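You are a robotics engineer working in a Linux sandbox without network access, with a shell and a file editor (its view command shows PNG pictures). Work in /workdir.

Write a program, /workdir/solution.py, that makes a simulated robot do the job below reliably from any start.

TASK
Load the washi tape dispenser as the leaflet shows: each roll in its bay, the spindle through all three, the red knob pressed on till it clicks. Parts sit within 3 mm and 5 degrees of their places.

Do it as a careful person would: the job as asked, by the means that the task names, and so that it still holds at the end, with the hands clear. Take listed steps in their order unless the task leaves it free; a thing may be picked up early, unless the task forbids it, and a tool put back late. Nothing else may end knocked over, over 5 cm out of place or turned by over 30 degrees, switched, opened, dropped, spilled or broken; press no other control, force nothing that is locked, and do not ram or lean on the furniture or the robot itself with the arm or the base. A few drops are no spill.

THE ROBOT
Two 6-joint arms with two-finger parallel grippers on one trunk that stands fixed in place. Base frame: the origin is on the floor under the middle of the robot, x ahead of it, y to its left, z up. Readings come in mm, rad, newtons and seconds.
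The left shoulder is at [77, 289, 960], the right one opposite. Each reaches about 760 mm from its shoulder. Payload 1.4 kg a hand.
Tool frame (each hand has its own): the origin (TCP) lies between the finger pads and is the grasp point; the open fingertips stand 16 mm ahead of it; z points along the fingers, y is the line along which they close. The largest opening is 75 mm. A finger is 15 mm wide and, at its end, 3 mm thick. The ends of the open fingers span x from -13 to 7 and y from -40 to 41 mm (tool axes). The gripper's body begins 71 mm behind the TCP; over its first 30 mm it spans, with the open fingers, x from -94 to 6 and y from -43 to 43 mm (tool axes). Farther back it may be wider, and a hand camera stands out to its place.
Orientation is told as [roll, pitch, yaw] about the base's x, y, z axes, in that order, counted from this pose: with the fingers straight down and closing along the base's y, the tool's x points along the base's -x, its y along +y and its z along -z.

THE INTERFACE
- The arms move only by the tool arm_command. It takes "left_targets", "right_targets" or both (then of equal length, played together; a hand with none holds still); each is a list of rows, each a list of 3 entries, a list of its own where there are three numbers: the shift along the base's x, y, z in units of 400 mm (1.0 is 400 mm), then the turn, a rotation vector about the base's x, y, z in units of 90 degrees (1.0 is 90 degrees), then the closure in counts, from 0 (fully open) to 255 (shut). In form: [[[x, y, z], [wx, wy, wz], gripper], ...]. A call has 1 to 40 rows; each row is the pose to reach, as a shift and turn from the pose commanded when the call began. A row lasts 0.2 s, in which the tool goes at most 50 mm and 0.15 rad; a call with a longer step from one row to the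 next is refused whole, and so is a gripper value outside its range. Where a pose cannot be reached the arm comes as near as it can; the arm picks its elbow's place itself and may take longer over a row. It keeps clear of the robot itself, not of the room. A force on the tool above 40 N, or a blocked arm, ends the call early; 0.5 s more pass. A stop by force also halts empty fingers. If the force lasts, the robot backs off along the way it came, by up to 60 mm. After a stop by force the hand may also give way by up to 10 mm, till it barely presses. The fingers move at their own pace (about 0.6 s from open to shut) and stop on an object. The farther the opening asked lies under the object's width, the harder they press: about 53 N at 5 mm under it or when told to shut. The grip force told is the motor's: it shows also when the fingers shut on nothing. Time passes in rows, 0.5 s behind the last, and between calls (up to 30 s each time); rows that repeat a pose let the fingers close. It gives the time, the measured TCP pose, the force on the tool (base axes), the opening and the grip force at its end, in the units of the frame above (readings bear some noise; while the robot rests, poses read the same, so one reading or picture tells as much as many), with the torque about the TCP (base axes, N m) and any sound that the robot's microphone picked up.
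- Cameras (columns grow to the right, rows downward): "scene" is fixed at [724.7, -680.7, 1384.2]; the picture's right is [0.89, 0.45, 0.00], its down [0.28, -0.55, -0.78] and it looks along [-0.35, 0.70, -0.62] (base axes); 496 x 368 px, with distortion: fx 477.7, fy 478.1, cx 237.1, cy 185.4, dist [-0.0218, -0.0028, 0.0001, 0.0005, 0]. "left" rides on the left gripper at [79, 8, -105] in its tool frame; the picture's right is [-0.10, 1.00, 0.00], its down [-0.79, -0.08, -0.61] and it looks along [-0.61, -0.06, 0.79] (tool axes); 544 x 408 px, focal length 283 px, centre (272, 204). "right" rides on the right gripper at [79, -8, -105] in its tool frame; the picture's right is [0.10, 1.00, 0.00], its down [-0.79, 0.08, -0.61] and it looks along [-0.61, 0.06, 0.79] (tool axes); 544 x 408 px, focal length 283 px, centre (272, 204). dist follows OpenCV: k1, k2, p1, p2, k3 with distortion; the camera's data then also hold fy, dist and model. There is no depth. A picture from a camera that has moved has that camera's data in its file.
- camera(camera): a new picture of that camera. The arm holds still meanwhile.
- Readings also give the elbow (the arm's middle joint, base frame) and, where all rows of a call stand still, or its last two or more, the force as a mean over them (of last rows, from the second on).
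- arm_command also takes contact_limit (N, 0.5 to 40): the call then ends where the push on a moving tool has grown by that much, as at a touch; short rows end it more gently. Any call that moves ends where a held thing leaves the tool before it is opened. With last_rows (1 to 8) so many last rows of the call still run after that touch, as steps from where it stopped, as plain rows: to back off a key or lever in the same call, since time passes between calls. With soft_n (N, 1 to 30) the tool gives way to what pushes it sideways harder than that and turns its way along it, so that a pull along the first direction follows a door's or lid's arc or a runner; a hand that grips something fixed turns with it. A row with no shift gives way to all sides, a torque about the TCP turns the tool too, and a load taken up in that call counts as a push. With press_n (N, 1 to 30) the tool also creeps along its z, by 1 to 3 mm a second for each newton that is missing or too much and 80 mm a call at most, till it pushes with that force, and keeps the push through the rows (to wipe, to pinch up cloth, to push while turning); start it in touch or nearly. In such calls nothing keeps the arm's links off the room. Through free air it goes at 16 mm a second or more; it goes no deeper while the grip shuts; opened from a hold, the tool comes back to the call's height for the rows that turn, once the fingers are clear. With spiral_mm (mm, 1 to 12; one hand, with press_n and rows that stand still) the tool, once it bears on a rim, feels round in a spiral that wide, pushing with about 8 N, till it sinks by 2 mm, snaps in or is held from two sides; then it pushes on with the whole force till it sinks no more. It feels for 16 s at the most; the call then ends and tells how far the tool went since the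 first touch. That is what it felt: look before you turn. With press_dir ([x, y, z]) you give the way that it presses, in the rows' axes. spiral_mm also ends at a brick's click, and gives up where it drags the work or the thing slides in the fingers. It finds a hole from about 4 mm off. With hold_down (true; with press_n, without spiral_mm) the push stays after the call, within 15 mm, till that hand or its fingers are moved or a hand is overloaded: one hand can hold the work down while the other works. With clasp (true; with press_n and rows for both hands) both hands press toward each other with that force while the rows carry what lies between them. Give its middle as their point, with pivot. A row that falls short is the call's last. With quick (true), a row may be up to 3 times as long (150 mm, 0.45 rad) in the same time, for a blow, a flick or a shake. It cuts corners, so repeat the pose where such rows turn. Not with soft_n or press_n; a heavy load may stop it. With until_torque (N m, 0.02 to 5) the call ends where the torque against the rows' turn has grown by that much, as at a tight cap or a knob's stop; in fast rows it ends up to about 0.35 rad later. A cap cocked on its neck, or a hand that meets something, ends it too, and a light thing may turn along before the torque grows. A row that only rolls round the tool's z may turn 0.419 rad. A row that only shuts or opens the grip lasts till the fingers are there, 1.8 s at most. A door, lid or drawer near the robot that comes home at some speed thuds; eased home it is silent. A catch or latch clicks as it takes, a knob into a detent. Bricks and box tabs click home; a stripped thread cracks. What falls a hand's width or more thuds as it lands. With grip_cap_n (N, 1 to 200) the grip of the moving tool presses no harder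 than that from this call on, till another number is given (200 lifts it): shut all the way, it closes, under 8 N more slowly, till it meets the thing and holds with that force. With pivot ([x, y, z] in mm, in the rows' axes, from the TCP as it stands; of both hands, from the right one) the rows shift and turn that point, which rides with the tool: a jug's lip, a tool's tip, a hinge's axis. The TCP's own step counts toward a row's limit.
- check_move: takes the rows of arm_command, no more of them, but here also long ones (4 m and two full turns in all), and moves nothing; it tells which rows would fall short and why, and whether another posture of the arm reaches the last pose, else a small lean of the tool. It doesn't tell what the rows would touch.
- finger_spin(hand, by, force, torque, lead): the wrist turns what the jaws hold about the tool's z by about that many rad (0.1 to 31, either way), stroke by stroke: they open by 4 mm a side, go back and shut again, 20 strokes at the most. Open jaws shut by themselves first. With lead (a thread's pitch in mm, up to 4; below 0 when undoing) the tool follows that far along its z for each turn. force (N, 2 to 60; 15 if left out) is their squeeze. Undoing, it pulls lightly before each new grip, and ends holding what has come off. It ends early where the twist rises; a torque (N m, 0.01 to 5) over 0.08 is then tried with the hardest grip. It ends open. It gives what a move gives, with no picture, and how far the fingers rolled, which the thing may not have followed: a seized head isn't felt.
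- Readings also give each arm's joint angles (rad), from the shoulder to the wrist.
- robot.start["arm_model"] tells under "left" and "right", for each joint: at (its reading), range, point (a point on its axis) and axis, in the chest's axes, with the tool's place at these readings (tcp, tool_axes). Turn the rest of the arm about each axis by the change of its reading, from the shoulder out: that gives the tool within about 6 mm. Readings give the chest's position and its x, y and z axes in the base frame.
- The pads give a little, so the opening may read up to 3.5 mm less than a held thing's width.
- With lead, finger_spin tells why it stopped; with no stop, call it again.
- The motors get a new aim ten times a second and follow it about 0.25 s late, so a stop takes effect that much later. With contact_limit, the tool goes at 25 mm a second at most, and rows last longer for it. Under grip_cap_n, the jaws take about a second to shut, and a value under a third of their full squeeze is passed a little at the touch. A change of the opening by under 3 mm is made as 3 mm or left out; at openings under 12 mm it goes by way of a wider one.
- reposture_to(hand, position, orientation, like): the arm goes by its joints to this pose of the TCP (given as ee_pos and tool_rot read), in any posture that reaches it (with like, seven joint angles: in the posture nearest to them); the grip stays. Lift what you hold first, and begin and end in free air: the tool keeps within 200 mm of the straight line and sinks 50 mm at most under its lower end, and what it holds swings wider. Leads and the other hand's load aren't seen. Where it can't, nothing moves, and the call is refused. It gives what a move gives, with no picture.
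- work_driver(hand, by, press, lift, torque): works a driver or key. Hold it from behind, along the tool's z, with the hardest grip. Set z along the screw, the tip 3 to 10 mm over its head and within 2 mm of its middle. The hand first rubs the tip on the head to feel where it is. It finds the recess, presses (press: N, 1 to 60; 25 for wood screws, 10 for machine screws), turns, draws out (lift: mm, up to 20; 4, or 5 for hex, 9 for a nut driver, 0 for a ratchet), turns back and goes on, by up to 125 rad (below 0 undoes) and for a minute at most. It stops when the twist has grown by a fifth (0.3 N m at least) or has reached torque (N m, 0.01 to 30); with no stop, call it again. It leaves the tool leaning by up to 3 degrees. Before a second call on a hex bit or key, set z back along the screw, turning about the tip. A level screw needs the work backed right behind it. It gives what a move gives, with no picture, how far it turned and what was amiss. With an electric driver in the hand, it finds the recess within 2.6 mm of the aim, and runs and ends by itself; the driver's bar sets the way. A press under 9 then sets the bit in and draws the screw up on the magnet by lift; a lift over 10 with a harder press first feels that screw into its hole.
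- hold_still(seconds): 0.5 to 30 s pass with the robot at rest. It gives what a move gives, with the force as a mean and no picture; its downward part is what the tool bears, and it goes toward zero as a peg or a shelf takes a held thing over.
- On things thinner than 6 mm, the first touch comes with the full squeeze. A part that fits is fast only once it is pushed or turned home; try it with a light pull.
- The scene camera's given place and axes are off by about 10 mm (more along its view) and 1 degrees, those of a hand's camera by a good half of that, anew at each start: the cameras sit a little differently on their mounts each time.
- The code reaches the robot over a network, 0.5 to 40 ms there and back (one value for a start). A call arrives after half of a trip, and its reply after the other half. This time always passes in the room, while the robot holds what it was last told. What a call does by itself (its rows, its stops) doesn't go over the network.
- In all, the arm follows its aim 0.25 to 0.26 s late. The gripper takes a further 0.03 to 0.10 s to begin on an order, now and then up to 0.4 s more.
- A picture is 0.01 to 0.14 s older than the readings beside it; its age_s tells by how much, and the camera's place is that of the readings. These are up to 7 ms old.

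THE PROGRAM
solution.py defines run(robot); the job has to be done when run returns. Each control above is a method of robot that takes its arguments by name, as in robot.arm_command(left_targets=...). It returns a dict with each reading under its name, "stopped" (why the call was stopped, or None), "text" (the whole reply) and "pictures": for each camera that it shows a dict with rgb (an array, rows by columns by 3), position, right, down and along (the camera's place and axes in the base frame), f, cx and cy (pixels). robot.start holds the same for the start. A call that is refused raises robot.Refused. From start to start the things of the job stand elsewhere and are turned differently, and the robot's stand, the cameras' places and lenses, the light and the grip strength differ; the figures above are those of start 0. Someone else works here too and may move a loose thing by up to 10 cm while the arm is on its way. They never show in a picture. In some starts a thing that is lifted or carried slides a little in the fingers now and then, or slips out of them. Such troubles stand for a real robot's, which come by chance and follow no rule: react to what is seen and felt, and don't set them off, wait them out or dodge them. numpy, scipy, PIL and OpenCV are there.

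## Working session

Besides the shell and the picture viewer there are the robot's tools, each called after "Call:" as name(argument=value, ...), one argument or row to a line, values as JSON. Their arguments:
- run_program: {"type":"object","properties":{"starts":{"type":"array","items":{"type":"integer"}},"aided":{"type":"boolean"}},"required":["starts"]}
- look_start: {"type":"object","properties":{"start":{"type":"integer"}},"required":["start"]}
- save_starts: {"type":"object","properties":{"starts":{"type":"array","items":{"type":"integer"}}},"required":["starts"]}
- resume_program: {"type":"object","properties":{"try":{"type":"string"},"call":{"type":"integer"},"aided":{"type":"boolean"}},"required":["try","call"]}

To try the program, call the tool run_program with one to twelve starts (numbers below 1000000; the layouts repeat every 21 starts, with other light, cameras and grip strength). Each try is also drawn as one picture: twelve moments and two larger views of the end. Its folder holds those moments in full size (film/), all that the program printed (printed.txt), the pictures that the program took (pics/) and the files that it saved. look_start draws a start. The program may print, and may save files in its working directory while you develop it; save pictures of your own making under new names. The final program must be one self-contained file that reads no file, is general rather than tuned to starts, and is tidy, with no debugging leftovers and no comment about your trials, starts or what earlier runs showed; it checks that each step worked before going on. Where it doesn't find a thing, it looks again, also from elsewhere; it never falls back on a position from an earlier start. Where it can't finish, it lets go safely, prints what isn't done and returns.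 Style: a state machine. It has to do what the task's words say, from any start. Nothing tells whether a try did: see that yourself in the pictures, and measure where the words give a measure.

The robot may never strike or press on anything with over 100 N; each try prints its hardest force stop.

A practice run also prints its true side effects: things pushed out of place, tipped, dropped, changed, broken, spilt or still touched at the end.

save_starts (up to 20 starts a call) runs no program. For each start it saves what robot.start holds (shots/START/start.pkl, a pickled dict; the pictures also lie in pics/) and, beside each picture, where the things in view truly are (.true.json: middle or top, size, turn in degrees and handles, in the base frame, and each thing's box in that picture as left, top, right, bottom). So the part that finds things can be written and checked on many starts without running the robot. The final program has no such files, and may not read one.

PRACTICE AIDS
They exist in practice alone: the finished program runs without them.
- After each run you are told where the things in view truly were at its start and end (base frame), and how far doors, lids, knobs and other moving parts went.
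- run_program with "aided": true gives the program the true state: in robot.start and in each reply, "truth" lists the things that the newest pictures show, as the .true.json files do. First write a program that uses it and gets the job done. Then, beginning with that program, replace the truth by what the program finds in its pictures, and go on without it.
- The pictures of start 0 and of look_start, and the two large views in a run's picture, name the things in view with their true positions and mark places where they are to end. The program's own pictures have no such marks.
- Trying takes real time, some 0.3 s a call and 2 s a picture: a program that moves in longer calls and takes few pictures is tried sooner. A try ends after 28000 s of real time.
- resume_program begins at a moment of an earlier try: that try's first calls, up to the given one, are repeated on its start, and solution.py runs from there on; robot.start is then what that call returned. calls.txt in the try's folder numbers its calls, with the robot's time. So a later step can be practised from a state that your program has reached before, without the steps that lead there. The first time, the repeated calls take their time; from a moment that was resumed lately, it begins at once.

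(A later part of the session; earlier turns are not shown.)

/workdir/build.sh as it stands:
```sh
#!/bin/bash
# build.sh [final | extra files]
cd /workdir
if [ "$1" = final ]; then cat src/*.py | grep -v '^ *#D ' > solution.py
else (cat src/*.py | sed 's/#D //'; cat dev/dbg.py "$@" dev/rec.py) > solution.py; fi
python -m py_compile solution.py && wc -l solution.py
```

```bash
cd /workdir && cat src/i_job.py; cat dev/dbg.py dev/k.py dev/rec.py dev/p4.py dev/lib.py dev/see.py
```

```text
# ---------------------------------------------------------------- the job

# Poses to look from, for the left hand: azimuth, tilt and place of the tool.
OVERVIEW = [(-8, 0, (300, 130, 1010)), (-8, 24, (350, 140, 1030)), (-8, 46, (340, 150, 1050))]
ELSEWHERE = [(-60, 5, (400, 220, 930)), (20, -15, (330, 110, 930)), (-25, 10, (450, 100, 940))]


class Job(Worker):
    """The state machine: each state is a method that returns the next one, or None at the end."""

    def __init__(self, robot):
        super().__init__(robot)
        self.parts = [t for t in self.world.things.values() if t is not self.stand]     # in the leaflet's order
        self.spindle, self.knob = self.parts[-2:]
        self.move = self.source = None      # the move under way, and the pose that its thing was taken from
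        self.backing = None                 # the right hand's grip on the head, while the knob is pressed on
        self.shifts, self.searches = Counter(), Counter()
        self.setbacks = 0                   # of the move under way

    def run(self):
        state, troubles = self.survey, 0
        for _ in range(120):
            if state is None:
                break
            #D note_state(self,state)
            try:
                state = state()
            except (Changed, Stopped, self.robot.Refused) as trouble:
                #D say('TROUBLE',trouble)
                print(f"{state.__name__}: {trouble}")
                troubles, self.setbacks = troubles + 1, self.setbacks + 1
                state = self.recover if troubles < 12 else self.give_up if troubles < 15 else None
        for part in self.parts:
            if not self.done(part):
                print(f"Not done: the {part.name}{' roll' * (part.name in ROLLS)} isn't in its place.")

    def done(self, part):
        return self.world.loaded(part) and (part is not self.knob or self.clicked())

    def scout(self, lookouts):
        """Pictures from these poses; a hand that holds something looks from where it is."""
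        world = self.world
        views = [self.picture(arm) for arm in self.arms if world.held(arm)]
        for azimuth, tilt, (x, y, z) in lookouts:
            for arm in (a for a in self.arms if not world.held(a)):
                goal = arm.joints(pose(hand_turn(arm.side * azimuth * DEG, tilt * DEG), (x, arm.side * y, z)))
                if world.ease_at(arm, goal[None], 75, {}, None, [self.other(arm).q])[0] > GOOD:
                    self.go(arm, goal, 75)
                    views.append(self.picture(arm))
        return views

    def locate(self, views):
        """Check where the things are, and search for those that aren't there."""
        world = self.world
        for thing in world.things.values():
            if thing in world.known() and (isinstance(thing.parent, Arm) or self.is_there(thing, views)):
                continue
            if thing.parent is self.stand and self.stand.origin is None:
                continue
            thing.origin = None
            places = world.places_in_stand(thing)
            if not (places and world.find_in_stand(thing, places, views)):
                world.find(thing, views)
        world.note_rest()

    def is_there(self, thing, views):
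        world, before = self.world, self.world.save()
        if world.judge(thing, views) > (0.45 if thing.parent is None else 0.2):
            return True
        world.restore(before)
        return False

    # states

    def survey(self):
        """Look over the table, and learn how the cameras sit and what colour they give it."""
        world, views = self.world, []
        for azimuth, tilt, (x, y, z) in OVERVIEW:
            self.follow({a: [a.joints(pose(hand_turn(a.side * azimuth * DEG, tilt * DEG), (x, a.side * y, z)))]
                         for a in self.arms}, FAST)
            views += [self.picture(arm) for arm in self.arms]
        for arm in self.arms:
            locate_camera(arm, [v for v in views if v.arm is arm])
        world.set_white(views)
        if not world.find(self.stand, views) and not world.find(self.stand, views + self.scout(ELSEWHERE[:2])):
            print("The stand isn't to be seen.")
            return None
        world.find_leaflet(views)
        world.map_table(views)
        for part in self.parts:
            world.find(part, views)
        world.map_table(views)
        world.note_rest()
        return self.choose

    def search(self):
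        """Look again, and from elsewhere if something is still missing."""
        world = self.world
        views = self.scout(OVERVIEW[:2])
        self.locate(views)
        if len(world.known()) < len(world.things):
            self.locate(views + self.scout(ELSEWHERE))
        self.searches.update(t for t in world.things.values() if t not in world.known())
        return self.choose

    def choose(self):
        world = self.world
        #D report(self)
        part = next((p for p in self.parts if not self.done(p)), None)
        for thing in (t for t in world.things.values() if t not in world.known()):
            if self.searches[thing] < (2 if thing in (part, self.stand) else 1):
                return self.search
        if self.stand.origin is None or part and part.origin is None:
            return self.give_up
        if any(map(world.held, self.arms)):
            return self.go_on
        if part is None:
            return self.inspect
        self.move, self.setbacks = world.next_move(part, self.shifts), 0
        return self.fetch if self.move else self.give_up

    def fetch(self):
        move, world = self.move, self.world
        arm, thing = move.arm, move.thing
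        threaded = thing.parent is self.stand and thing.name not in ROLLS
        self.park(self.other(arm))
        self.reach_for(move)
        self.source = world.pose(thing) if thing.parent is None else None
        self.clasp(move)
        if not threaded:
            self.lift(arm)
            self.confirm([arm], thing)
        return self.delivery()

    def delivery(self):
        if not self.move.loads:
            return self.set_down
        return {self.spindle: self.thread_spindle, self.knob: self.offer_knob}.get(self.move.thing, self.seat_roll)

    def go_on(self):
        """After a setback, deliver what the hand holds if that can still be done, and else lay it down."""
        move, world = self.move, self.world
        if not move.loads:
            self.move = world.laying(move, move.end)
        elif self.setbacks > 2 or not world.can_load(move):
            self.move = world.laying(move, self.source)
        return self.delivery()

    def set_down(self):
        self.lay_down(self.move)
        self.shifts[self.move.thing] += 1
        return self.choose

    def seat_roll(self):
        move, world = self.move, self.world
        arm, roll = move.arm, move.thing
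        high, over, near, low, last = (shift(x, 0, z) @ move.end for x, z in zip(ENTRY[roll.name], DESCENT))
        self.arrive(move, [high, last], (ROLLS[roll.name][1], AXIS[0], 55), (0.2 * move.end[0, 0], -0.5, 1), (8, 0.3, 0.3))
        self.bring(move, over, (1.2, 3, 3, 2 * DEG), self.arms)
        self.bring(move, near, (2, 2, 3, 2 * DEG), self.arms)
        self.bring(move, low, (0.8, 1.5, 2.5, 1.2 * DEG), self.arms)
        for _ in range(3):
            self.glide(arm, self.loading_pose(move, last), GENTLE, free=False)
            self.confirm(self.arms, self.stand, roll)
            #D say('before release',world.in_stand(roll)[:3,3]-move.end[:3,3])
            if world.misfit(roll)[0] < 5:
                break
        if world.misfit(roll)[0] > 8:
            raise Changed(f"the {roll.name} roll doesn't go down into its bay")
        self.leave_in_stand(arm)
        self.confirm(self.arms, self.stand, roll)
        #D say('seated',roll.name,roll.origin[:3,3]-move.end[:3,3],roll.origin[:3,0]*57)
        return self.choose

    def thread_spindle(self):
        move, world, arm, spindle = self.move, self.world, self.right, self.spindle
        length = SHAFT_LENGTH + PIN_LENGTH

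        def short(by):
            return move.end @ shift(-by, 0, 0)
        if world.shortfall(spindle) > length:
            places = [shift(0, 0, 45) @ short(TRAVEL), short(0), short(TRAVEL)]
            self.arrive(move, places, (70, *AXIS), (-0.2, -1, 0.6), (3, 1, 3))
            self.bring(move, short(TRAVEL), (2, 2, 2, 1.5 * DEG), self.arms)
            self.bring(move, short(length + 3), (1.5, 1, 1, 1 * DEG), self.arms)
        for by, tight in ((102, False), (85, True), (55, False), (20, False), (0, True)):
            for push in (1.0, 2.0, 2.8) if tight else (0, 1.0, 2.0):
                if world.shortfall(spindle) > by + 2.5:
                    path = self.working_in(move, short(by), 0, (push > 0) * (0.4 + 0.3 * push) * DEG)
                    self.follow({arm: path}, GENTLE, {arm: -push * world.pose(self.stand)[:3, 0]}, 8, free=False)
                    self.confirm(self.arms, self.stand, spindle)
                    #D say('insert',by,push,world.in_stand(spindle)[:3,3]-short(by)[:3,3],world.in_stand(spindle)[:3,0]*57,world.pose(self.stand)[:2,3],heading(world.pose(self.stand))*57.3)
            if world.shortfall(spindle) > by + THREADED["spindle"] - 1:
                raise Changed("the spindle doesn't go in")
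        self.leave_in_stand(arm)
        self.confirm(self.arms, self.stand, spindle)
        #D say('seated spindle',spindle.origin[:3,3]-move.end[:3,3],spindle.origin[:3,0]*57)
        return self.choose

    def offer_knob(self):
        """Line the knob up with the pin, and take hold of the spindle's head to back it."""
        move, world = self.move, self.world

        def before_pin(by):
            return move.end @ shift(-PIN_LENGTH - by, 0, 0)
        apart = world.shortfall(self.knob) > THREADED["knob"]
        if apart:
            places = [shift(0, 0, 45) @ before_pin(15), before_pin(0)]
            self.arrive(move, places, (-65, *AXIS), (0, -1, 1), (5, 0.5, 0.5))
            self.bring(move, before_pin(9), (2, 1.5, 1.5, 1.2 * DEG), self.arms)
        self.backing = world.regrip(self.spindle, [self.left.joints(self.loading_pose(move, move.end))])
        self.reach_for(self.backing, watchful=False)
        self.clasp(self.backing)
        self.confirm([self.right], self.stand, self.spindle)
        if apart:
            self.bring(move, before_pin(3), (2, 0.6, 0.6, 1.2 * DEG), [self.left])
        return self.press_knob

    def press_knob(self):
        """Work the knob onto the pin lightly, then press it and the head together till it clicks."""
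        world, left, right = self.world, self.left, self.right
        for force, radius in ((2.5, 0.7), (3.5, 1.8), (5, 3)):
            paths = {left: self.working_in(self.move, self.move.end, radius, 0),
                     right: self.working_in(self.backing, self.backing.end, 0, 0.3 * radius * DEG)}
            self.squeeze(paths, force, 20)
            left_to_go = gap(world.pose(self.knob), world.pose(self.spindle))[0] + FLEX * force - SPAN
            #D say('engage',force,'left to go %.1f'%left_to_go,world.in_stand(self.knob)[:3,3],world.in_stand(self.spindle)[:3,3])
            if left_to_go < 6.5:
                break
        else:
            raise Changed("the knob doesn't go onto the pin")
        goals = {arm: path[-1:] for arm, path in paths.items()}
        steady = min(18, *(arm.steady_force(world.pose(self.stand)[:3, 0]) for arm in self.arms))
        for force in (0.6 * steady, steady):
            self.squeeze(goals, force)
            #D say('press %.1f'%force,world.in_stand(self.knob)[:3,3],world.in_stand(self.spindle)[:3,3],left.force,right.force)
        for peak in (21, 25, 29):
            if not self.clicked():
                self.surge(peak / steady)
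                #D say('surge',peak)
        self.squeeze(goals, 0.5, 10)
        if not self.clicked():
            raise Changed("the knob doesn't click")
        self.leave_in_stand(left)
        self.follow({right: goals[right]}, GENTLE, {right: -1.2 * world.pose(self.stand)[:3, 0]}, 4, free=False)
        self.leave_in_stand(right)
        return self.choose

    def inspect(self):
        """See that every part sits in its place, and take the hands away."""
        world = self.world
        for arm in self.arms:
            self.park(arm)
        views = []
        for arm in self.arms:
            target = world.pose(self.stand) @ shift(-25 * arm.side, *AXIS)
            self.go(arm, world.viewpoint(arm, target @ shift(0, 0, 30), (-0.3 * arm.side, -0.4, 1), (3, 1, 1)), 75)
            views.append(self.picture(arm))
            self.park(arm)
        for thing in world.things.values():
            world.judge(thing, views)
            #D if thing is not self.stand: say('final',thing.name,world.in_stand(thing)[:3,3]-seats(thing.name)[0][:3,3],'%.1f'%(world.misfit(thing)[1]*57))
        return None if all(map(self.done, self.parts)) else self.choose

    def recover(self):
        """Get the hands out of harm's way with what they still hold."""
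        world = self.world
        for arm in (a for a in self.arms if world.held(a) and not self.holds(a)):
            world.held(arm).origin = None
        pushing = {arm: np.zeros(3) for arm in self.arms if arm.push.any() and world.held(arm) is not self.stand}
        if pushing:
            self.bear(pushing)
        for arm in self.arms:
            thing = world.held(arm)
            short = world.shortfall(thing) if thing in (self.spindle, self.knob) and self.stand in world.known() else np.inf
            if thing is None and arm.closure == 255 and arm.width > 3:
                self.let_go(arm, arm.width)
            elif thing and short < THREADED.get(thing.name, 0):
                self.leave_in_stand(arm)
            elif short < (TRAVEL if thing is self.spindle else PIN_LENGTH + 10):
                back = (TRAVEL if thing is self.spindle else PIN_LENGTH + 10) - short
                self.glide(arm, pose(p=-back * world.pose(thing)[:3, 0]) @ arm.tool(), 2 * GENTLE, free=False)
            height = world.table + 115 - arm.tool()[2, 3]
            if height > 10 or world.held(arm) is self.stand:
                (self.lift if world.held(arm) else self.withdraw)(arm, max(height, 0))
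        return self.search

    def give_up(self):
        """Lay down what a hand holds, and take the hands away."""
        world = self.world
        if any(map(world.held, self.arms)):
            move = world.laying(self.move, self.source if self.move.loads else self.move.end)
            self.lay_down(move)
        for arm in self.arms:
            self.park(arm)


def run(robot):
    Job(robot).run()


LOG=[];STATE={'calls':0,'pics':0,'out':None,'truth':{},'hook':None}
np.set_printoptions(precision=1,suppress=True,linewidth=200)
def say(*a):
    if STATE['out'] is None: STATE['out']=open('log.txt','w')
    print('%3d'%STATE['calls'],*a,file=STATE['out'],flush=True)
def note_track(job,view,thing,score):
    if STATE['hook']: STATE['hook'](job,view,thing,score)
    if score is not None: say('    pic',STATE['pics'],view.arm.hand[0],thing.name,'%.2f'%score,'LOW' if score<.5 else '')
def report(job):
    w=job.world
    say('world',' '.join('%s(%d,%d,%d|%d)'%(t.name[:3],*w.pose(t)[:3,3],heading(w.pose(t))/DEG) for t in w.known()),'table %.1f'%w.table)
def checkpoint(job,tag=''):
    import sys;sys.path.insert(0,'/workdir/dev');import keep
    if STATE.get('keep'): keep.dump(job,'state_%03d.pkl'%STATE['calls'],globals());say('CHECKPOINT',tag)
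def restore(robot,run,call):
    import sys;sys.path.insert(0,'/workdir/dev');import keep
    job=keep.load('/workdir/runs/%s/state_%03d.pkl'%(run,call),globals());job.robot=robot;STATE['calls']=call
    return job
def snap(job):
    w=job.world
    return dict(x=w.x.copy(),P=w.P.copy(),things={n:(getattr(t.parent,'hand',getattr(t.parent,'name',None)),t.origin) for n,t in w.things.items()},
      arms={a.hand:dict(q=a.q,width=a.width,mount=a.mount,white=getattr(a,'white',None),last=w.last_q[a]) for a in job.arms})
def note_look(job,before,things):
    import pickle
    r=dict(call=STATE['calls'],pic=STATE['pics'],hands=[v.arm.hand for v in job.views],things=[t.name for t in things],before=before,after=snap(job))
    with open(STATE.get('dir','.')+'/looks.pkl','ab') as f: pickle.dump(r,f)
def note_state(job,state):
    m=job.move;n=state.__name__
    say('== STATE',n,*([m.thing.name,m.arm.hand,round(m.ease,1),'load' if m.loads else m.end[:2,3]] if n=='fetch' else []));checkpoint(job,n)
STATE['keep']=1


class _Rec:
    def __init__(s,robot):
        import pickle
        s._r=robot;s.start=robot.start;s.Refused=robot.Refused;s._f=open('rec.pkl','wb');s._p=pickle;s._put('start',{},robot.start)
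    def _put(s,n,k,r):
        if n=='camera': r={**r,'pictures':{c:{a:b for a,b in p.items() if a!='rgb'} for c,p in r['pictures'].items()}}
        s._p.dump((n,k,r),s._f);s._f.flush()
    def __getattr__(s,n):
        def call(**k):
            STATE['calls']+=1;STATE['pics']+=n=='camera'
            try: r=getattr(s._r,n)(**k)
            except s.Refused as e: s._put(n,k,('refused',str(e)));raise
            extra=[l for l in r['text'].split('\n') if not l.startswith(('t:','left','right','chest'))] if n!='camera' else []
            if extra: say('TEXT',extra)
            s._put(n,k,r);return r
        return call
_run=run
def run(robot):
    import pickle,time
    t0=time.process_time()
    try: _run(_Rec(robot))
    finally: pickle.dump(LOG,open('follow.pkl','wb'));say('end cpu %.0f pics %d'%(time.process_time()-t0,STATE['pics']))
# simulated planning on all layouts
from lib import *
W=worlds();STATE['out']=open(os.devnull,'w')
def f(M): return '(%d,%d,%d)'%(M[0,3],M[1,3],heading(M)/DEG)
ks=eval(sys.argv[1])
for k in ks:
    E=W[k];T=E.things;t0=time.time();s=f'{k}: {f(E.pose(E.stand))}';sh=Counter()
    for t in T.values(): t.handled=False
    for step in range(16):
        part=next((p for p in list(T.values())[1:] if not E.loaded(p)),None)
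        if part is None: break
        m=E.next_move(part,sh)
        if m is None: s+=' STUCK '+part.name;break
        if m.loads:
            s+=f' {m.thing.name[:3]}:{m.arm.hand[0]}{m.ease:.1f}';E.put(m.thing,E.pose(E.stand)@m.end,(1,1,1),(0,0,0),E.stand)
            if m.thing.name=='knob':
                l,r=E.arms;S=E.pose(E.stand);ql=l.joints(S@m.end@m.grip);b=E.regrip(T['spindle'],[ql]);qr=r.joints(S@b.end@b.grip);s+=' back %.1f'%b.ease
                for a,q,G,sg in((l,ql,m.grip,1),(r,qr,b.grip,-1)):
                    a.q=q;a.reading=a.motor_pose(q);a.push_point=inv(G)[:3,3];s+=' F%.0f room %.2f'%(a.steady_force(S[:3,0]),a.room(q+a.strain(q,25*sg*S[:3,0])))
        else:
            s+=f' [{m.thing.name} {m.arm.hand[0]}{m.ease:.1f} {f(m.end)}]';E.lay(m.thing,m.end,1,.1);sh[m.thing]+=1
    print(s,'%.0fs'%(time.time()-t0),flush=True)
import os,glob,sys,time,pickle
for _f in sorted(glob.glob('/workdir/src/*.py')): exec(compile(open(_f).read().replace('#D ','' if os.environ.get('D') else '#'),_f,'exec'))
from show import rec,pics,grid,zoom,log
np.set_printoptions(precision=1,suppress=True,linewidth=200)
SURV=[f'007_start{i}' for i in range(12)]+[f'008_start{i}' for i in range(33,42)]
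def dots(im,uv,col=(0,255,0),k=1,r=10):
    for p in uv: cv2.circle(im,tuple((((p+.5)*k-.5)*16).astype(int).tolist()),r,col,-1,cv2.LINE_AA,4)
NAMES={'dispenser stand':'stand','teal washi roll':'teal','pink washi roll':'pink','yellow washi roll':'yellow','spindle':'spindle','red end knob':'knob','dispenser leaflet':'leaflet','spindle rest':'rest'}
def truth(replies):
    d={}
    for r in replies:
        if not isinstance(r,dict): continue
        t=r.get('truth') or []
        if isinstance(t,dict): t=t.get('things',[])
        for x in t:
            n=NAMES.get(x['name'])
            if n:
                M=pose(about(2,x['yaw']*DEG),x['centre'])
                d[n]=M@shift(0,0,-32) if n=='stand' else M@shift(65-HEAD_LENGTH/2,0,0)@pose(about(2,np.pi)) if n=='spindle' else M if n in('leaflet','rest') else pose(FLAT[:3,:3],[*x['centre'][:2],740+x['size'][2]/2])
    return d
def overlay(v,items,k=1,others=()):
    im=cv2.resize(v.image.astype(np.uint8),None,fx=k,fy=k,interpolation=cv2.INTER_CUBIC)
    for j,(s,M) in enumerate(items):
        p,uv,n,l=v.outline(s,M,[*others,*[(a,b,0) for i,(a,b) in enumerate(items) if i!=j]]);dots(im,uv,[(0,255,0),(255,0,255),(0,0,255),(0,0,255),(0,0,255),(0,255,255)][j%6],k,6 if k==1 else 10)
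    return im
def load_survey(run):
    R=rec(run);st=R[0][2];arms={h:Arm(st,h) for h in HANDS};V=[]
    for n,k,r in R[1:]:
        if n=='camera': V.append(View(r['pictures'][k['camera']],arms[k['camera']],arms.values()))
        else:
            for a in arms.values(): a.read(r)
    return arms,V,truth([r for n,k,r in R])

def worlds():
    K={**pickle.load(open('/workdir/dev/v5_0.pkl','rb')),**pickle.load(open('/workdir/dev/v5_1.pkl','rb'))};out={}
    for run in SURV:
        E,V,tr=K[run];T=E.things
        for n in T:
            if T[n].origin is None: E.lay(T[n],tr[n],3,.1)
        sp=E.pose(T['spindle']);E.rest=pose(about(2,heading(sp)),[*apply(sp,[[50.5,0,0]])[0,:2],E.table])
        out[int(run[9:])%21]=E
    return out
exec(open('/workdir/dev/dbg.py').read());STATE['out']=sys.stdout
class End(Exception): pass
class Replay:
    class Refused(Exception): pass
    def __init__(s,run,upto=9999):
        from PIL import Image
        s.R=rec(run);s.start=s.R[0][2];s.i=0;s.upto=upto;s.files=[f for f in sorted(glob.glob(f'/workdir/runs/{run}/pics/*.png'),key=lambda f:int(os.path.basename(f).split('_')[0])) if '/000_' not in f][-sum(x[0]=='camera' for x in s.R):];s.k=0;s.Image=Image
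    def __getattr__(s,n):
        def call(**k):
            s.i+=1;STATE['calls']=s.i
            if s.i>=min(len(s.R),s.upto+1): raise End()
            m,kk,r=s.R[s.i]
            if m!=n or (n=='camera' and k!=kk): print('DIVERGED at',s.i,n,m);raise End()
            if n=='camera':
                r['pictures'][k['camera']]['rgb']=np.array(s.Image.open(s.files[s.k]).convert('RGB'));s.k+=1;STATE['pics']=s.k
            return r
        return call
def replay(run,upto=9999,show=(),k=1,quiet=True,crop=None,cols=3):
    """replays with the run's own solution.py; overlays at these call numbers"""
    src=open(f'/workdir/runs/{run}/solution.py').read();g={'__name__':'sol'};exec(compile(src,run,'exec'),g)
    R=Replay(run,upto);job=g['Job'](R);ims=[];g['STATE']['out']=open(os.devnull,'w') if quiet else sys.stdout;g['STATE'].update(keep=0,dir='/tmp')
    g['print']=lambda *a,**k: None if quiet or k.get('file') not in (None,sys.stdout) else print(*a,**k)
    old=job.look
    def look(*a,**kw):
        g['STATE']['calls']=R.i;out=old(*a,**kw)
        if R.i in show:
            for v in job.views:
                w=job.world;im=overlay(v,[(t.solid,inv(v.camera())@w.pose(t)) for t in w.known()],k,w.covers(v)[:2])
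                cv2.putText(im,f'{R.i} {v.arm.hand}',(4,16),0,.55,(0,255,255),2);ims.append(im)
        return out
    job.look=look
    try: job.run()
    except End: pass
    if ims: grid(ims,cols)
    return job,g
def raw(run,calls,cols=3,k=1):
    R=rec(run);P=Replay(run);idx=[i for i,x in enumerate(R) if x[0]=='camera'];ims=[]
    for c in calls:
        im=cv2.resize(np.array(P.Image.open(P.files[idx.index(c)]).convert('RGB')),None,fx=k,fy=k,interpolation=cv2.INTER_CUBIC);cv2.putText(im,f'{c} {R[c][1]["camera"]}',(4,16),0,.55,(0,255,255),2);ims.append(im)
    grid(ims,cols)

def first_start(run):
    for f in sorted(glob.glob('/workdir/runs/*_%s/rec.pkl'%run.split('_')[1]))[::-1]:
        st=pickle.load(open(f,'rb'))[2]
        if len(st['pictures'])>2 and st['t']==0: return st
def stream(path):
    with open(path,'rb') as f:
        while True:
            try: yield pickle.load(f)
            except EOFError: return
class Looks:
    def __init__(s,run):
        if '_' not in run or 'start' not in run: run=os.path.basename(glob.glob(f'/workdir/runs/{run.split("_")[0]}_start{run.split("_")[1] if "_" in run else "*"}')[0])
        s.run=run;s.P=Replay(run);s.L=list(stream(f'/workdir/runs/{run}/looks.pkl'));s.cams=[(k['camera'],r['pictures'][k['camera']]) for n,k,r in s.P.R if n=='camera']
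        s.arms=[Arm(s.P.start if len(s.P.start['pictures'])>2 and 'arm_model' in s.P.start else first_start(run),h) for h in HANDS];s.w=Planner(s.arms);s.by={l['call']:l for l in s.L}
    def set(s,S):
        w=s.w;w.x,w.P=S['x'].copy(),S['P'].copy();ref={None:None,'stand':w.stand,**{a.hand:a for a in s.arms}}
        for a in s.arms:
            d=S['arms'][a.hand];a.q,a.width,a.mount,a.white=d['q'],d['width'],d['mount'],d['white'];w.last_q[a]=d['last'];a.error=w.x[w.slots[a]]
        for n,(p,o) in S['things'].items(): w.things[n].parent,w.things[n].origin=ref[p],o
    def view(s,i):
        h,p=s.cams[i];return View({**p,'rgb':np.array(s.P.Image.open(s.P.files[i]).convert('RGB'))},s.arms[HANDS.index(h)],s.arms)
    def load(s,l,when='before'):
        l=s.by[l] if isinstance(l,int) else l;s.set(l[when]);n=len(l['hands']);return [s.view(i) for i in range(l['pic']-n,l['pic'])]
    def ims(s,calls,k=1,when='after',hands='lr'):
        out=[]
        for c in calls:
            for v in s.load(c,when):
                if v.arm.hand[0] in hands: out.append(draw(s.w,v,k,f'{s.run} {c} {v.arm.hand}'))
        return out
def draw(w,v,k=1,text=''):
    im=overlay(v,[(t.solid,inv(v.camera())@w.pose(t)) for t in w.known()],k,w.covers(v)[:2]);cv2.putText(im,text,(4,16),0,.5,(0,255,255),2);return im
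from lib import *
# see.py RUN calls [k] [cols] [hands]
a=sys.argv;L=Looks(a[1]);grid(L.ims(eval(a[2]+','),float(a[3]) if len(a)>3 else 1,hands=a[5] if len(a)>5 else 'lr'),int(a[4]) if len(a)>4 else 3)
```

```bash
cd /workdir && ./build.sh dev/k.py
```

```text
2111 solution.py
```

Call:
run_program(
  starts=[0],
)

```text
start 0: the program ran to its end; ended at 738 s after 470 calls; force stops 0; side effects: none; picture: runs/019_start0/film.png
truly, at the start (base frame, mm): dispenser stand middle [545.0, -85.0, 772.0], turned -52.0 degrees; teal washi roll middle [451.0, 3.0, 750.0], turned -26.0 degrees; pink washi roll middle [401.0, 122.0, 748.0], turned 96.0 degrees; yellow washi roll middle [342.0, -7.0, 753.0], turned 59.0 degrees; spindle middle [544.0, -234.0, 764.0], turned -43.0 degrees; red end knob middle [421.0, -163.0, 749.0], turned 37.0 degrees; spindle rest middle [549.0, -238.0, 752.0], turned -43.0 degrees; dispenser leaflet middle [652.0, 58.0, 880.0], turned -45.0 degrees; red-wheeled roller middle [700.0, -361.0, 767.0], turned 105.0 degrees
truly, at the end (base frame, mm): dispenser stand middle [520.0, -97.0, 772.0], turned -60.0 degrees; teal washi roll middle [513.0, -68.0, 783.0], turned 30.0 degrees; pink washi roll middle [527.0, -91.0, 783.0], turned -150.0 degrees; yellow washi roll middle [539.0, -113.0, 783.0], turned 30.0 degrees; spindle middle [528.0, -95.0, 783.0], turned -150.0 degrees; red end knob middle [497.0, -40.0, 783.0], turned -150.0 degrees; spindle rest middle [549.0, -238.0, 752.0], turned -42.0 degrees
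seat_roll: the teal can't be loaded as it is held
seat_roll: the pink isn't where it was expected
seat_roll: the pink isn't where it was expected
seat_roll: the pink isn't where it was expected
press_knob: stopped in row 11 (left hand): the arm was blocked; the commanded pose is now the measured one
press_knob: stopped in row 5 (left hand): the arm was blocked; the commanded pose is now the measured one
```

```bash
cd /workdir && grep -v ' pic ' runs/019_start0/log.txt | cut -c1-230 | grep -v 'CHECKPOINT' | grep -v '  glide' | head -250
```

```text
  0 == STATE survey
  9     loosen stand right [-21.1  -8.6  13.3   0.2   0.    1.3]
  9     loosen stand right [-21.1  -8.6  13.3   0.2   0.    1.3]
  9 find stand 0.71 [560. -83. 740.] [ 0.6 -0.8  0. ]; 0.71 [554. -67. 740.] [ 0.7 -0.8  0. ]; 0.67 [577. -73. 740.] [ 0.6 -0.8  0. ];
  9 find teal 0.72 [449.   4. 749.] [ 0. -0. -1.];
  9 find pink 0.66 [403. 123. 745.] [ 0.  0. -1.];
  9 find yellow 0.65 [340.  -6. 749.] [ 0.  0. -1.];
  9     loosen spindle right [11.  -8.9 -0.7 -0.  -0.3 -2.5]
  9     loosen spindle right [-0.8  4.6 -0.6 -0.2  0.2  4.9]
  9     loosen spindle right [-19.    8.4  -2.8   0.4   1.    1.7]
  9 find spindle 0.73 [ 589. -275.  760.] [-0.7  0.7  0. ]; 0.70 [ 598. -292.  750.] [-0.7  0.7 -0.1]; 0.70 [ 597. -279.  750.] [-0.7  0.7 -0.1]; 0.62 [ 517. -201.  750.] [ 0.8 -0.6 -0.1]; 0.61 [ 523. -221.  750.] [ 0.7 -0.7 -0.1]
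  9 find knob 0.82 [ 422. -163.  745.] [ 0.  0. -1.];
  9 == STATE choose
  9 world sta(545,-85,735|-51) tea(451,3,745|72) pin(401,122,743|161) yel(340,-7,748|101) spi(587,-275,759|137) kno(421,-164,744|-35) table 735.4
  9 goal [ 480. -120.] -80 ['knob'] now -5.9 then -0.4
  9 == STATE fetch knob left 1.7 [400. -80.]
  9 go right 1 2.0
 10 go left 1 2.0
 19 clasp knob 26.7 [-0.3  1.3  0.4 -0.2  0.1 -0.2]
 21 == STATE set_down
 21 go left 1 2.0
 31 == STATE choose
 31 world sta(545,-85,736|-51) tea(451,3,747|168) pin(401,123,744|155) yel(341,-6,749|93) spi(586,-273,760|137) kno(400,-81,744|-74) table 736.9
 31 goal [ 520. -100.] -60 [] now -4.5 then -0.2
 31 == STATE fetch stand right 1.7 [ 520. -100.]
 31 go left 1 2.0
 32 go right 1 1.8
 40 clasp stand 12.0 [-0.7  0.2  0.1 -0.1 -0.4 -0.1]
 43 == STATE set_down
 43 go right 1 2.0
 56 == STATE choose
 56 world sta(518,-97,737|-59) tea(451,3,748|168) pin(401,122,746|166) yel(341,-6,751|98) spi(586,-274,762|137) kno(400,-81,745|-73) table 738.1
 56 == STATE fetch teal left 0.8 load
 56 go right 1 2.0
 57 go left 1 2.0
 65 clasp teal 46.5 [ 0.1  0.7  0.  -0.1 -0.   0. ]
 67 == STATE seat_roll
 67 go left 2 2.0
 68 go right 1 2.0
 71     loosen teal right [-1.8  0.1  0.2 -0.   5.9  1.2]
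 71 TROUBLE the teal can't be loaded as it is held
 71 == STATE recover
 71 == STATE search
 72 go right 3 1.8
 74 judge stand [7.  6.7]
 74 judge pink [5.6]
 74 find pink 0.51 [400. 121. 746.] [ 0. -0. -1.];
 74 judge yellow [8.1]
 74 judge spindle [6.1 7.2]
 74 judge knob [8.]
 74 == STATE choose
 74 world sta(519,-98,737|-59) tea(512,-73,842|-58) pin(400,121,746|103) yel(340,-7,751|99) spi(586,-274,762|137) kno(399,-80,745|-64) table 738.4
 74 == STATE go_on
 74 == STATE set_down
 74 go left 2 2.0
 77     loosen teal left [ 1.4 -0.8  0.9 -0.2 -6.   0.4]
 83 == STATE choose
 83 world sta(520,-98,737|-59) tea(420,-20,748|169) pin(400,121,746|123) yel(340,-7,751|87) spi(586,-274,762|137) kno(400,-80,745|-86) table 738.4
 83 == STATE fetch teal left 1.3 load
 83 go right 1 2.0
 84 go left 1 2.0
 93 clasp teal 46.5 [-0.5 -0.6  0.5  0.1 -0.1  0.1]
 95 == STATE seat_roll
 95 go left 2 2.0
 96 go right 1 1.8
 99     loosen teal left [ 0.3  1.2 -0.3  0.   0.2 -0.6]
102 bring teal [-22.   9.  98.] off [-0.5  0.5 -0.6] 0.3 in hand [ 0.3  0.9  0.3 -0.5  0.4 -0.3]
105 bring teal [-23.   9.  75.] off [ 0.  -0.8 -1.3] 0.3 in hand [ 0.4  0.9  0.3 -0.6  0.5 -0.3]
110 bring teal [-26.   9.  59.] off [ 0.4 -0.1 -0.3] 0.4 in hand [ 0.3  0.9  0.5 -0.4  0.6 -0.2]
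113 before release [ 0.  -0.3  2.8]
117 seated teal [-0.3  0.2 -0.5] [57.   0.2 -0.8]
117 == STATE choose
117 world sta(519,-98,737|-59) tea(514,-70,780|-59) pin(400,121,746|129) yel(340,-7,751|98) spi(586,-274,762|137) kno(400,-80,745|-144) table 738.6
117 == STATE fetch pink right 1.1 load
117 go left 2 2.0
118 go right 1 2.0
126 clasp pink 46.8 [-0.1  0.8  1.1 -0.1 -0.  -0.1]
128 == STATE seat_roll
128 go right 2 1.5
129 go left 2 1.8
137 bring pink [-0.5  9.  98. ] off [-0.2 -0.5 -1.3] 0.3 in hand [ 0.6 -0.2 -0.   0.2  0.7  0.1]
140 bring pink [-1.5  9.  75. ] off [ 1.2 -0.   0.8] 0.3 in hand [ 0.6 -0.2 -0.2  0.2  0.7  0.1]
146 bring pink [-2.5  9.  59. ] off [ 0.2 -0.1 -0.1] 0.5 in hand [ 0.6 -0.2 -0.2  0.2  0.8  0.2]
149 TROUBLE the pink isn't where it was expected
149 == STATE recover
150 == STATE search
151 go left 3 1.5
153 judge stand [5.1 7. ]
153 judge teal [8.6 8.8]
153 judge yellow []
153 find yellow 0.56 [337.  -3. 763.] [-0.6  0.8  0. ];
153 judge spindle [4.6 8.3]
153 judge knob [8.6]
153 == STATE choose
153 world sta(519,-98,737|-59) tea(514,-70,780|-60) pin(526,-92,848|-59) yel(336,-3,762|128) spi(586,-274,762|137) kno(400,-80,746|-143) table 738.7
153 == STATE go_on
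153 == STATE seat_roll
153 go right 1 1.5
154 go left 3 1.6
160 bring pink [-0.5  9.  98. ] off [-0.3 -0.6  0.4] 0.1 in hand [ 0.6 -0.2 -0.3  0.3  0.7  0.2]
163 bring pink [-1.5  9.  75. ] off [ 1.3 -0.1 -0.2] 0.3 in hand [ 0.7 -0.2 -0.3  0.3  0.7  0.2]
169 bring pink [-2.5  9.  59. ] off [ 1.5 -1.2 -1.3] 0.3 in hand [ 0.7 -0.1 -0.4  0.3  0.6  0.2]
173 bring pink [-2.5  9.  59. ] off [ 1.1 -0.   0.4] 0.2 in hand [ 0.7 -0.1 -0.4  0.2  0.7  0.1]
179 bring pink [-2.5  9.  59. ] off [ 0.5 -0.4 -1. ] 0.1 in hand [ 0.7 -0.2 -0.4  0.3  0.7  0.2]
182 TROUBLE the pink isn't where it was expected
182 == STATE recover
183 == STATE search
184 go left 3 1.6
186 judge stand [5.3 7.1]
186 judge teal [8.4 8.5]
186 judge yellow []
186 find yellow 0.45 [341.   9. 763.] [1.  0.2 0. ]; 0.44 [342.   5. 763.] [ 1. -0.  0.];
186 judge spindle [4.7 8. ]
186 judge knob [8.6]
187 judge stand [5.5 7.1 5.5]
187 judge teal [8.3 8.4 8.7]
187 find yellow 0.45 [341.   9. 763.] [1.  0.2 0. ];
187 judge spindle [4.7 8.  5.1]
187 judge knob [8.6]
187 == STATE choose
187 world sta(519,-98,738|-59) tea(514,-70,780|-60) pin(526,-91,848|-59) yel(341,9,762|11) spi(586,-274,762|137) kno(400,-80,746|-138) table 738.7
187 == STATE go_on
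187 == STATE seat_roll
187 go left 3 1.5
190 find yellow
194 bring pink [-0.5  9.  98. ] off [-1.4  0.3 -0.4] 0.4 in hand [ 0.7 -0.2 -0.4  0.3  0.6  0.2]
200 bring pink [-0.5  9.  98. ] off [-0.5 -0.  -0.5] 0.1 in hand [ 0.7 -0.2 -0.4  0.3  0.6  0.2]
206     loosen pink right [-0.2 -0.5 -0.8  0.1 -0.5  0.2]
206 bring pink [-1.5  9.  75. ] off [ 0.5 -0.  -1.7] 0.8 in hand [ 1.5 -0.5  0.1  0.2  0.1  0.1]
212 bring pink [-2.5  9.  59. ] off [ 0.5 -0.4 -0.2] 0.9 in hand [ 1.4 -0.5 -0.5  0.2  0.7  0.1]
215 TROUBLE the pink isn't where it was expected
215 == STATE recover
216 == STATE search
217 go left 3 1.5
219 judge stand [4.9 7.1]
219 judge teal [8.6 8.5]
219 judge yellow []
219 find yellow
219 judge spindle [5.1 8.1]
219 judge knob [8.6]
220 judge stand [5.2 7.1 5.1]
220 judge teal [8.6 8.5 8.5]
220 find yellow
220 judge spindle [5.2 8.1 5.2]
220 judge knob [8.6]
220 == STATE choose
220 world sta(519,-98,738|-59) tea(513,-70,780|-60) pin(529,-91,850|-59) spi(586,-274,762|137) kno(400,-80,746|-131) table 738.7
220 == STATE go_on
220 == STATE set_down
220 go right 2 1.5
229 == STATE choose
229 world sta(519,-98,738|-59) tea(513,-70,780|-60) pin(401,122,746|135) spi(586,-274,762|137) kno(400,-80,746|-130) table 738.7
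229 == STATE fetch pink left 1.4 load
229 go right 1 2.0
230 go left 1 2.0
239 clasp pink 46.8 [-0.1  1.1  0.2 -0.1 -0.1  0. ]
241 == STATE seat_roll
241 go left 3 2.0
242 go right 1 2.0
251 bring pink [-0.5  9.  98. ] off [-0.4 -0.3 -1.7] 0.3 in hand [ 0.7  1.3 -0.2 -0.2 -0.7 -0.1]
254 bring pink [-1.5  9.  75. ] off [1.7 0.5 0.3] 0.3 in hand [ 0.8  1.3 -0.3 -0.1 -0.6 -0. ]
260 bring pink [-2.5  9.  59. ] off [-0.3 -0.1 -0.2] 0.3 in hand [ 0.9  1.3 -0.2 -0.1 -0.5 -0. ]
263 before release [0.4 1.1 3.5]
267 seated pink [ 0.6  0.6 -0.1] [57.   0.6  0.1]
267 == STATE choose
267 world sta(519,-98,738|-59) tea(513,-70,780|-60) pin(527,-92,780|-59) spi(586,-274,762|137) kno(400,-80,745|-131) table 738.6
267 == STATE search
267 go left 1 2.0
269 go right 1 2.0
271 judge stand [7.5 6.8]
271 judge teal [9.2 7.7]
271 judge pink [8.5 6.8]
271 find yellow 0.59 [340.  -8. 752.] [ 0. -0. -1.];
271 judge spindle [7.2]
271 judge knob [9.2 7.7]
271 == STATE choose
271 world sta(519,-98,738|-59) tea(513,-70,780|-60) pin(527,-92,780|-59) yel(339,-7,751|-174) spi(586,-274,762|137) kno(400,-80,745|-123) table 738.6
271 == STATE fetch yellow left 1.3 load
271 go right 1 2.0
272 go left 1 2.0
280 clasp yellow 46.2 [ 0.3 -0.3  0.3  0.2 -0.   0.1]
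282 == STATE seat_roll
282 go left 2 2.0
283 go right 1 2.0
286     loosen yellow left [ 0.   0.9 -0.4 -0.2 -0.9 -0.6]
292 bring yellow [22.2  9.  98. ] off [0.9 0.1 0.9] 0.3 in hand [ 1.   1.   0.  -0.4 -1.  -0.2]
296 bring yellow [22.2  9.  75. ] off [-0.8 -0.9 -0.5] 0.3 in hand [ 1.2  1.  -0.  -0.3 -0.8 -0.2]
299 bring yellow [23.5  9.  59. ] off [ 0.4  0.2 -0.8] 0.3 in hand [ 1.2  1.  -0.1 -0.2 -0.7 -0.1]
302 before release [-0.4 -0.4  1.7]
306 seated yellow [-0.1  0.4  0.1] [57.   0.1  0.4]
306 == STATE choose
306 world sta(519,-98,738|-59) tea(513,-70,780|-60) pin(526,-92,780|-59) yel(540,-114,781|-59) spi(586,-274,762|137) kno(400,-80,745|-129) table 738.5
306 == STATE fetch spindle right 2.0 load
306 go left 2 2.0
307 go right 1 2.0
316 clasp spindle 26.7 [-0.9 -0.1  0.6 -0.2 -0.3 -0.1]
318 == STATE thread_spindle
318 go right 1 2.0
319 go left 1 2.0
325 bring spindle [180.5   9.   43. ] off [ 0.8 -0.1  1. ] 0.3 in hand [-1.  -0.4  1.2  0.  -0.2 -0.2]
331 bring spindle [175.5   9.   43. ] off [ 0.2 -1.2 -1.8] 0.1 in hand [-1.  -0.3  1.3  0.  -0.2 -0.2]
334 bring spindle [175.5   9.   43. ] off [ 0.3 -0.1 -1. ] 0.1 in hand [-1.1 -0.3  1.4  0.  -0.1 -0.3]
337 insert 102 0 [0.4 0.2 0.7] [-57.   -0.1  -0.1] [519.8 -98.7] -59.80132308865932
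340 insert 85 1.0 [-5.2  0.6 -0.7] [-57.   -0.4   0.5] [519.8 -98.7] -59.80230920565719
343 insert 55 0 [3.5 0.2 0.8] [-57.   -0.1  -0.7] [519.8 -98.7] -59.795160863623394
346 insert 55 1.0 [-5.2  0.1 -0.5] [-57.   -0.4   0.6] [519.8 -98.7] -59.794786460471876
349     loosen spindle right [ 2.5  0.   1.7 -0.  -2.5  0.2]
349 insert 20 0 [-0.2 -0.9  1.4] [-57.   -0.7   1.9] [519.8 -98.7] -59.79132250076134
352 insert 0 1.0 [ 9.6 -1.   1.4] [-57.    0.3  -0.8] [519.8 -98.7] -59.79170987756904
355 insert 0 2.0 [-0.8 -0.5  1.2] [-57.   -0.1  -0.3] [519.8 -98.7] -59.790867551697595
360 seated spindle [ 1.2 -0.2  0. ] [-57.    0.   -0.1]
360 == STATE choose
360 world sta(519,-98,738|-59) tea(513,-70,780|-60) pin(526,-92,780|-59) yel(540,-114,781|-59) spi(557,-145,781|120) kno(400,-80,745|-116) table 738.5
360 == STATE fetch knob left 1.3 load
360 go right 2 2.0
361 go left 1 2.0
371 clasp knob 26.7 [ 0.7 -1.2  0.5  0.2 -0.3  0. ]
373 == STATE offer_knob
373 go left 2 1.5
374 go right 1 1.7
382 bring knob [-81.5   9.   43. ] off [-0.4  1.  -1.9] 0.7 in hand [ 1.   0.9  0.4 -0.2  0.5 -0.1]
388 bring knob [-81.5   9.   43. ] off [-0.2  0.8 -0.8] 0.0 in hand [ 1.1  0.9  0.5 -0.3  0.4 -0.2]
388 go right 1 1.7
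396 clasp spindle 26.4 [ 1.   0.6 -0.5  0.1  0.2 -0.1]
402 bring knob [-75.5   9.   43. ] off [1.1 0.5 0.6] 0.4 in hand [ 1.2  0.9  0.6 -0.3  0.3 -0.2]
407 bring knob [-75.5   9.   43. ] off [0.5 0.3 0.1] 0.1 in hand [ 1.3  1.   0.6 -0.3  0.3 -0.2]
407 == STATE press_knob
408 engage 2.5 left to go 0.2 [-61.1   8.9  43.2] [57.9  9.1 43.3]
409 press 9.0 [-59.8   8.7  44.8] [54.2  8.8 43.3] [-3.3  6.3 -0.3] [ 2.2 -7.2 -0.5]
410 TEXT ['stops so far: 1', 'stopped in row 11 (left hand): the arm was blocked; the commanded pose is now the measured one']
410 TROUBLE stopped in row 11 (left hand): the arm was blocked; the commanded pose is now the measured one
410 == STATE recover
411 TEXT ['stops so far: 1']
412 TEXT ['stops so far: 1']
413 TEXT ['stops so far: 1']
414 TEXT ['stops so far: 1']
415 TEXT ['stops so far: 1']
416 TEXT ['stops so far: 1']
416 == STATE search
416 go left 1 2.0
417 TEXT ['stops so far: 1']
418 go right 1 2.0
419 TEXT ['stops so far: 1']
420 judge stand [7.  6.5]
420 judge teal [9.3 8. ]
420 judge pink [9.1 7.5]
420 judge yellow [8.3 6.8]
420 judge spindle []
420 judge spindle []
420 judge spindle [4.]
```

View /workdir/runs/019_start0/film.png

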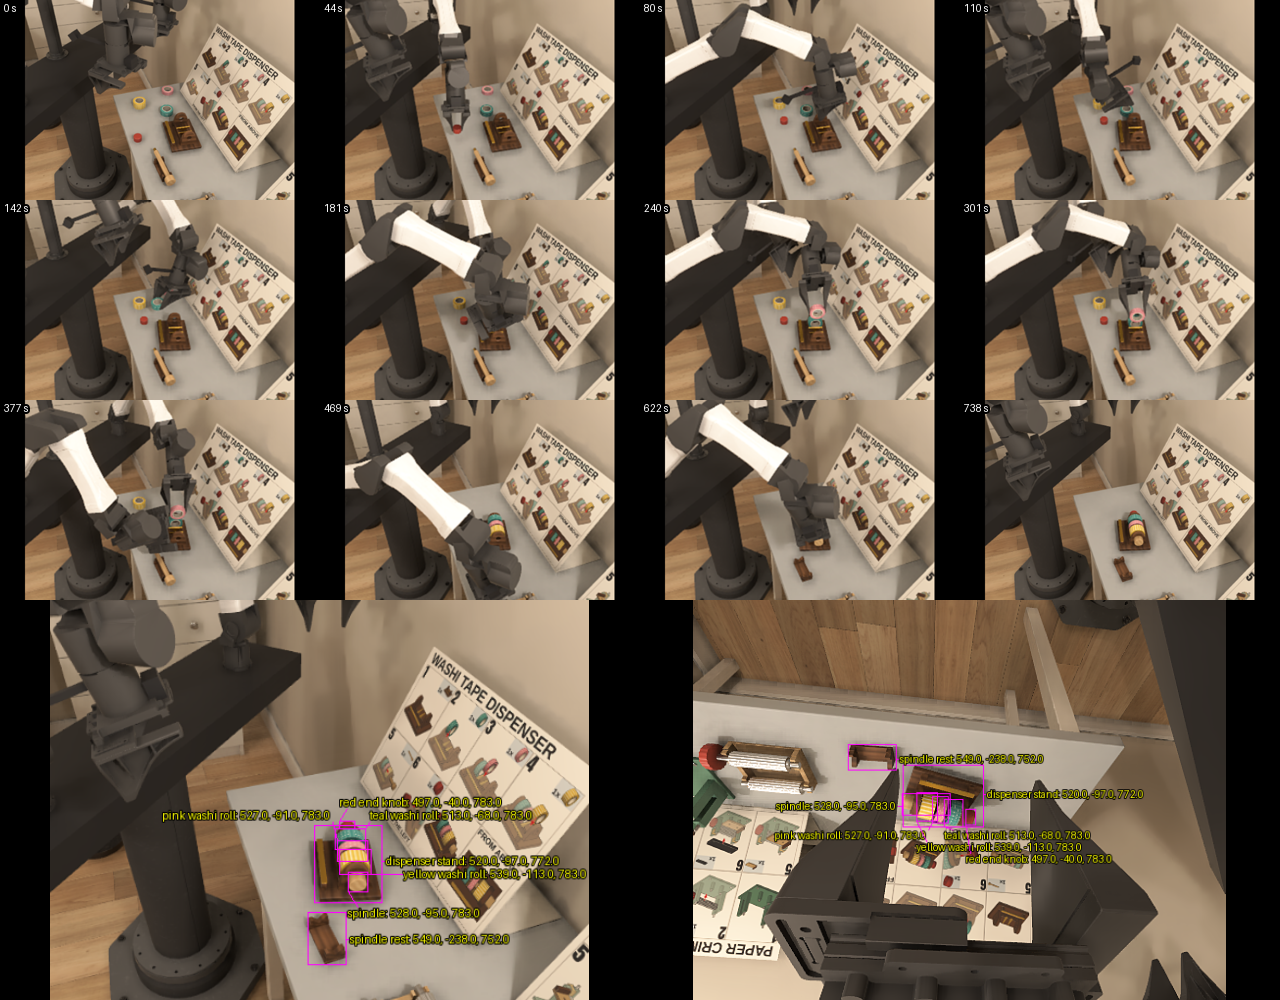

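```bash
cd /workdir && grep -v ' pic ' runs/019_start0/log.txt | cut -c1-230 | grep -v 'CHECKPOINT' | grep -v '  glide' | grep -v "TEXT \['stops so far: .'\]" | tail -n +246; awk '$1>=146 && $1<=149' runs/019_start0/log.txt; awk '$1>=67 && $1<=71' runs/019_start0/log.txt
```

```text
420 judge spindle [-2.  -1.7]
420 judge spindle [-2.5 -2.1]
420 judge spindle [-2.3 -2.4]
420 judge spindle [-2.  -2.4]
420 judge spindle [-1.5 -2.6]
420 find spindle
420 judge knob [9.2 7.9]
420 go right 1 2.0
422 go left 1 1.7
424 go right 1 1.8
426 go left 1 1.6
428 judge stand [6.9 6.7 5.7 7.2 5.9 7.7]
428 judge teal [9.3 7.9 7.7 9.1]
428 judge pink [9.1 7.5 7.  8.8 6.9]
428 judge yellow [8.3 6.7 8.6]
428 judge spindle [4.9]
428 judge spindle [4.6]
428 judge spindle [1.3 3.9]
428 judge spindle [-1.3 -1.3]
428 judge spindle [-2.4 -1.5 -1.5 -2.6]
428 judge spindle [-2.2 -1.5 -2.4 -2.6]
428 judge spindle [-2.5 -1.9 -2.5 -2.5]
428 judge spindle [-1.9 -2.3 -2.6]
428 judge spindle [-1.7 -2.3 -2.6]
428 judge spindle [-0.9 -2.5 -2.5]
428 judge knob [9.2 8.  8.7 8.6 8.9]
428 == STATE choose
428 world sta(519,-98,738|-59) tea(513,-70,780|-60) pin(526,-92,780|-59) yel(540,-114,781|-59) spi(557,-144,781|119) kno(495,-39,780|-59) table 738.6
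428 == STATE fetch knob left 2.1 load
428 go right 1 1.8
429 go left 1 2.0
437 clasp knob 26.7 [-0.   0.8  0.5 -0.2  0.1 -0.1]
437 == STATE offer_knob
437 go right 1 2.0
447 clasp spindle 26.7 [ 0.8 -0.6  0.6  0.3  0.1  0.1]
448 == STATE press_knob
449 engage 2.5 left to go 0.0 [-60.6   7.6  42.9] [58.2  9.3 43.7]
450 press 9.0 [-59.3   6.7  44.4] [53.8  9.1 43.8] [-4.5  6.8  0.1] [ 2.6 -8.5  0.8]
451 press 15.0 [-58.4   6.8  45.9] [50.9 10.3 43.7] [-7.1 12.6 -0.1] [  4.2 -11.7  -0.1]
452 TEXT ['heard: snap', 'stops so far: 2', 'stopped in row 5 (left hand): the arm was blocked; the commanded pose is now the measured one']
452 TROUBLE stopped in row 5 (left hand): the arm was blocked; the commanded pose is now the measured one
452 == STATE recover
458 == STATE search
458 go left 1 2.0
460 go right 1 2.0
462 judge stand [6.9 6.5]
462 judge teal [9.3 8. ]
462 judge pink [9.  7.4]
462 judge yellow [8.5 6.6]
462 judge spindle []
462 judge spindle []
462 judge spindle [4.8]
462 judge spindle [-0.4]
462 judge spindle [-1.4]
462 judge spindle [-2.3 -2. ]
462 judge spindle [-2.2 -1.5]
462 judge spindle [-2.6 -1.9]
462 judge spindle [-2.5 -2.4]
462 judge spindle [-2.1 -2.4]
462 judge spindle [-1.6 -2.6]
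462 judge knob [9.5 8.4]
462 == STATE choose
462 world sta(519,-98,738|-59) tea(513,-70,780|-60) pin(527,-92,780|-59) yel(540,-114,781|-59) spi(558,-146,780|119) kno(497,-42,780|-59) table 738.6
462 == STATE inspect
462 go left 1 2.0
463 go right 1 2.0
464 go left 2 2.0
466 go left 2 2.0
467 go right 1 2.0
469 go right 1 2.0
470 judge stand [7.6 6.8]
470 judge teal [8.8 8.3]
470 final teal [-0.5  0.1 -0.2] 0.7
470 judge pink [8.1 8.5]
470 final pink [ 0.8  0.3 -0.5] 0.3
470 judge yellow [7.8 8.8]
470 final yellow [-0.2  0.2 -0.1] 0.1
470 judge spindle [6.2 7.6]
470 final spindle [1.1 0.1 0.8] 0.7
470 judge knob [8.2]
470 final knob [ 0.9 -0.  -0.1] 0.3
470 end cpu 110 pics 207
146     pic 67 l stand 0.70 
146     pic 67 r stand 0.47 LOW
146     pic 67 r pink 0.63 
146 bring pink [-2.5  9.  59. ] off [ 0.2 -0.1 -0.1] 0.5 in hand [ 0.6 -0.2 -0.2  0.2  0.8  0.2]
147   glide right 0 miss 1.5 [-0.1  0.8 -1.2]
149     pic 69 l stand 0.66 
149     pic 69 r stand 0.51 
149 TROUBLE the pink isn't where it was expected
149 == STATE recover
149 CHECKPOINT recover
 67     pic 29 l teal 0.79 
 67 == STATE seat_roll
 67 CHECKPOINT seat_roll
 67 go left 2 2.0
 68 go right 1 2.0
 71     pic 31 l stand 0.70 
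 71     pic 31 l teal 0.70 
 71     pic 31 l spindle 0.63 
 71     pic 31 r stand 0.64 
 71     loosen teal right [-1.8  0.1  0.2 -0.   5.9  1.2]
 71     pic 31 r teal 0.51 
 71     pic 31 r spindle 0.69 
 71     pic 31 r knob 0.51 
 71 TROUBLE the teal can't be loaded as it is held
 71 == STATE recover
 71 CHECKPOINT recover
 71 == STATE search
 71 CHECKPOINT search
```

```bash
cd /workdir/dev && export OMP_NUM_THREADS=1 OPENBLAS_NUM_THREADS=1 && python see.py 019_start0 71,146,149 1 3
```

```text
(no output)
```

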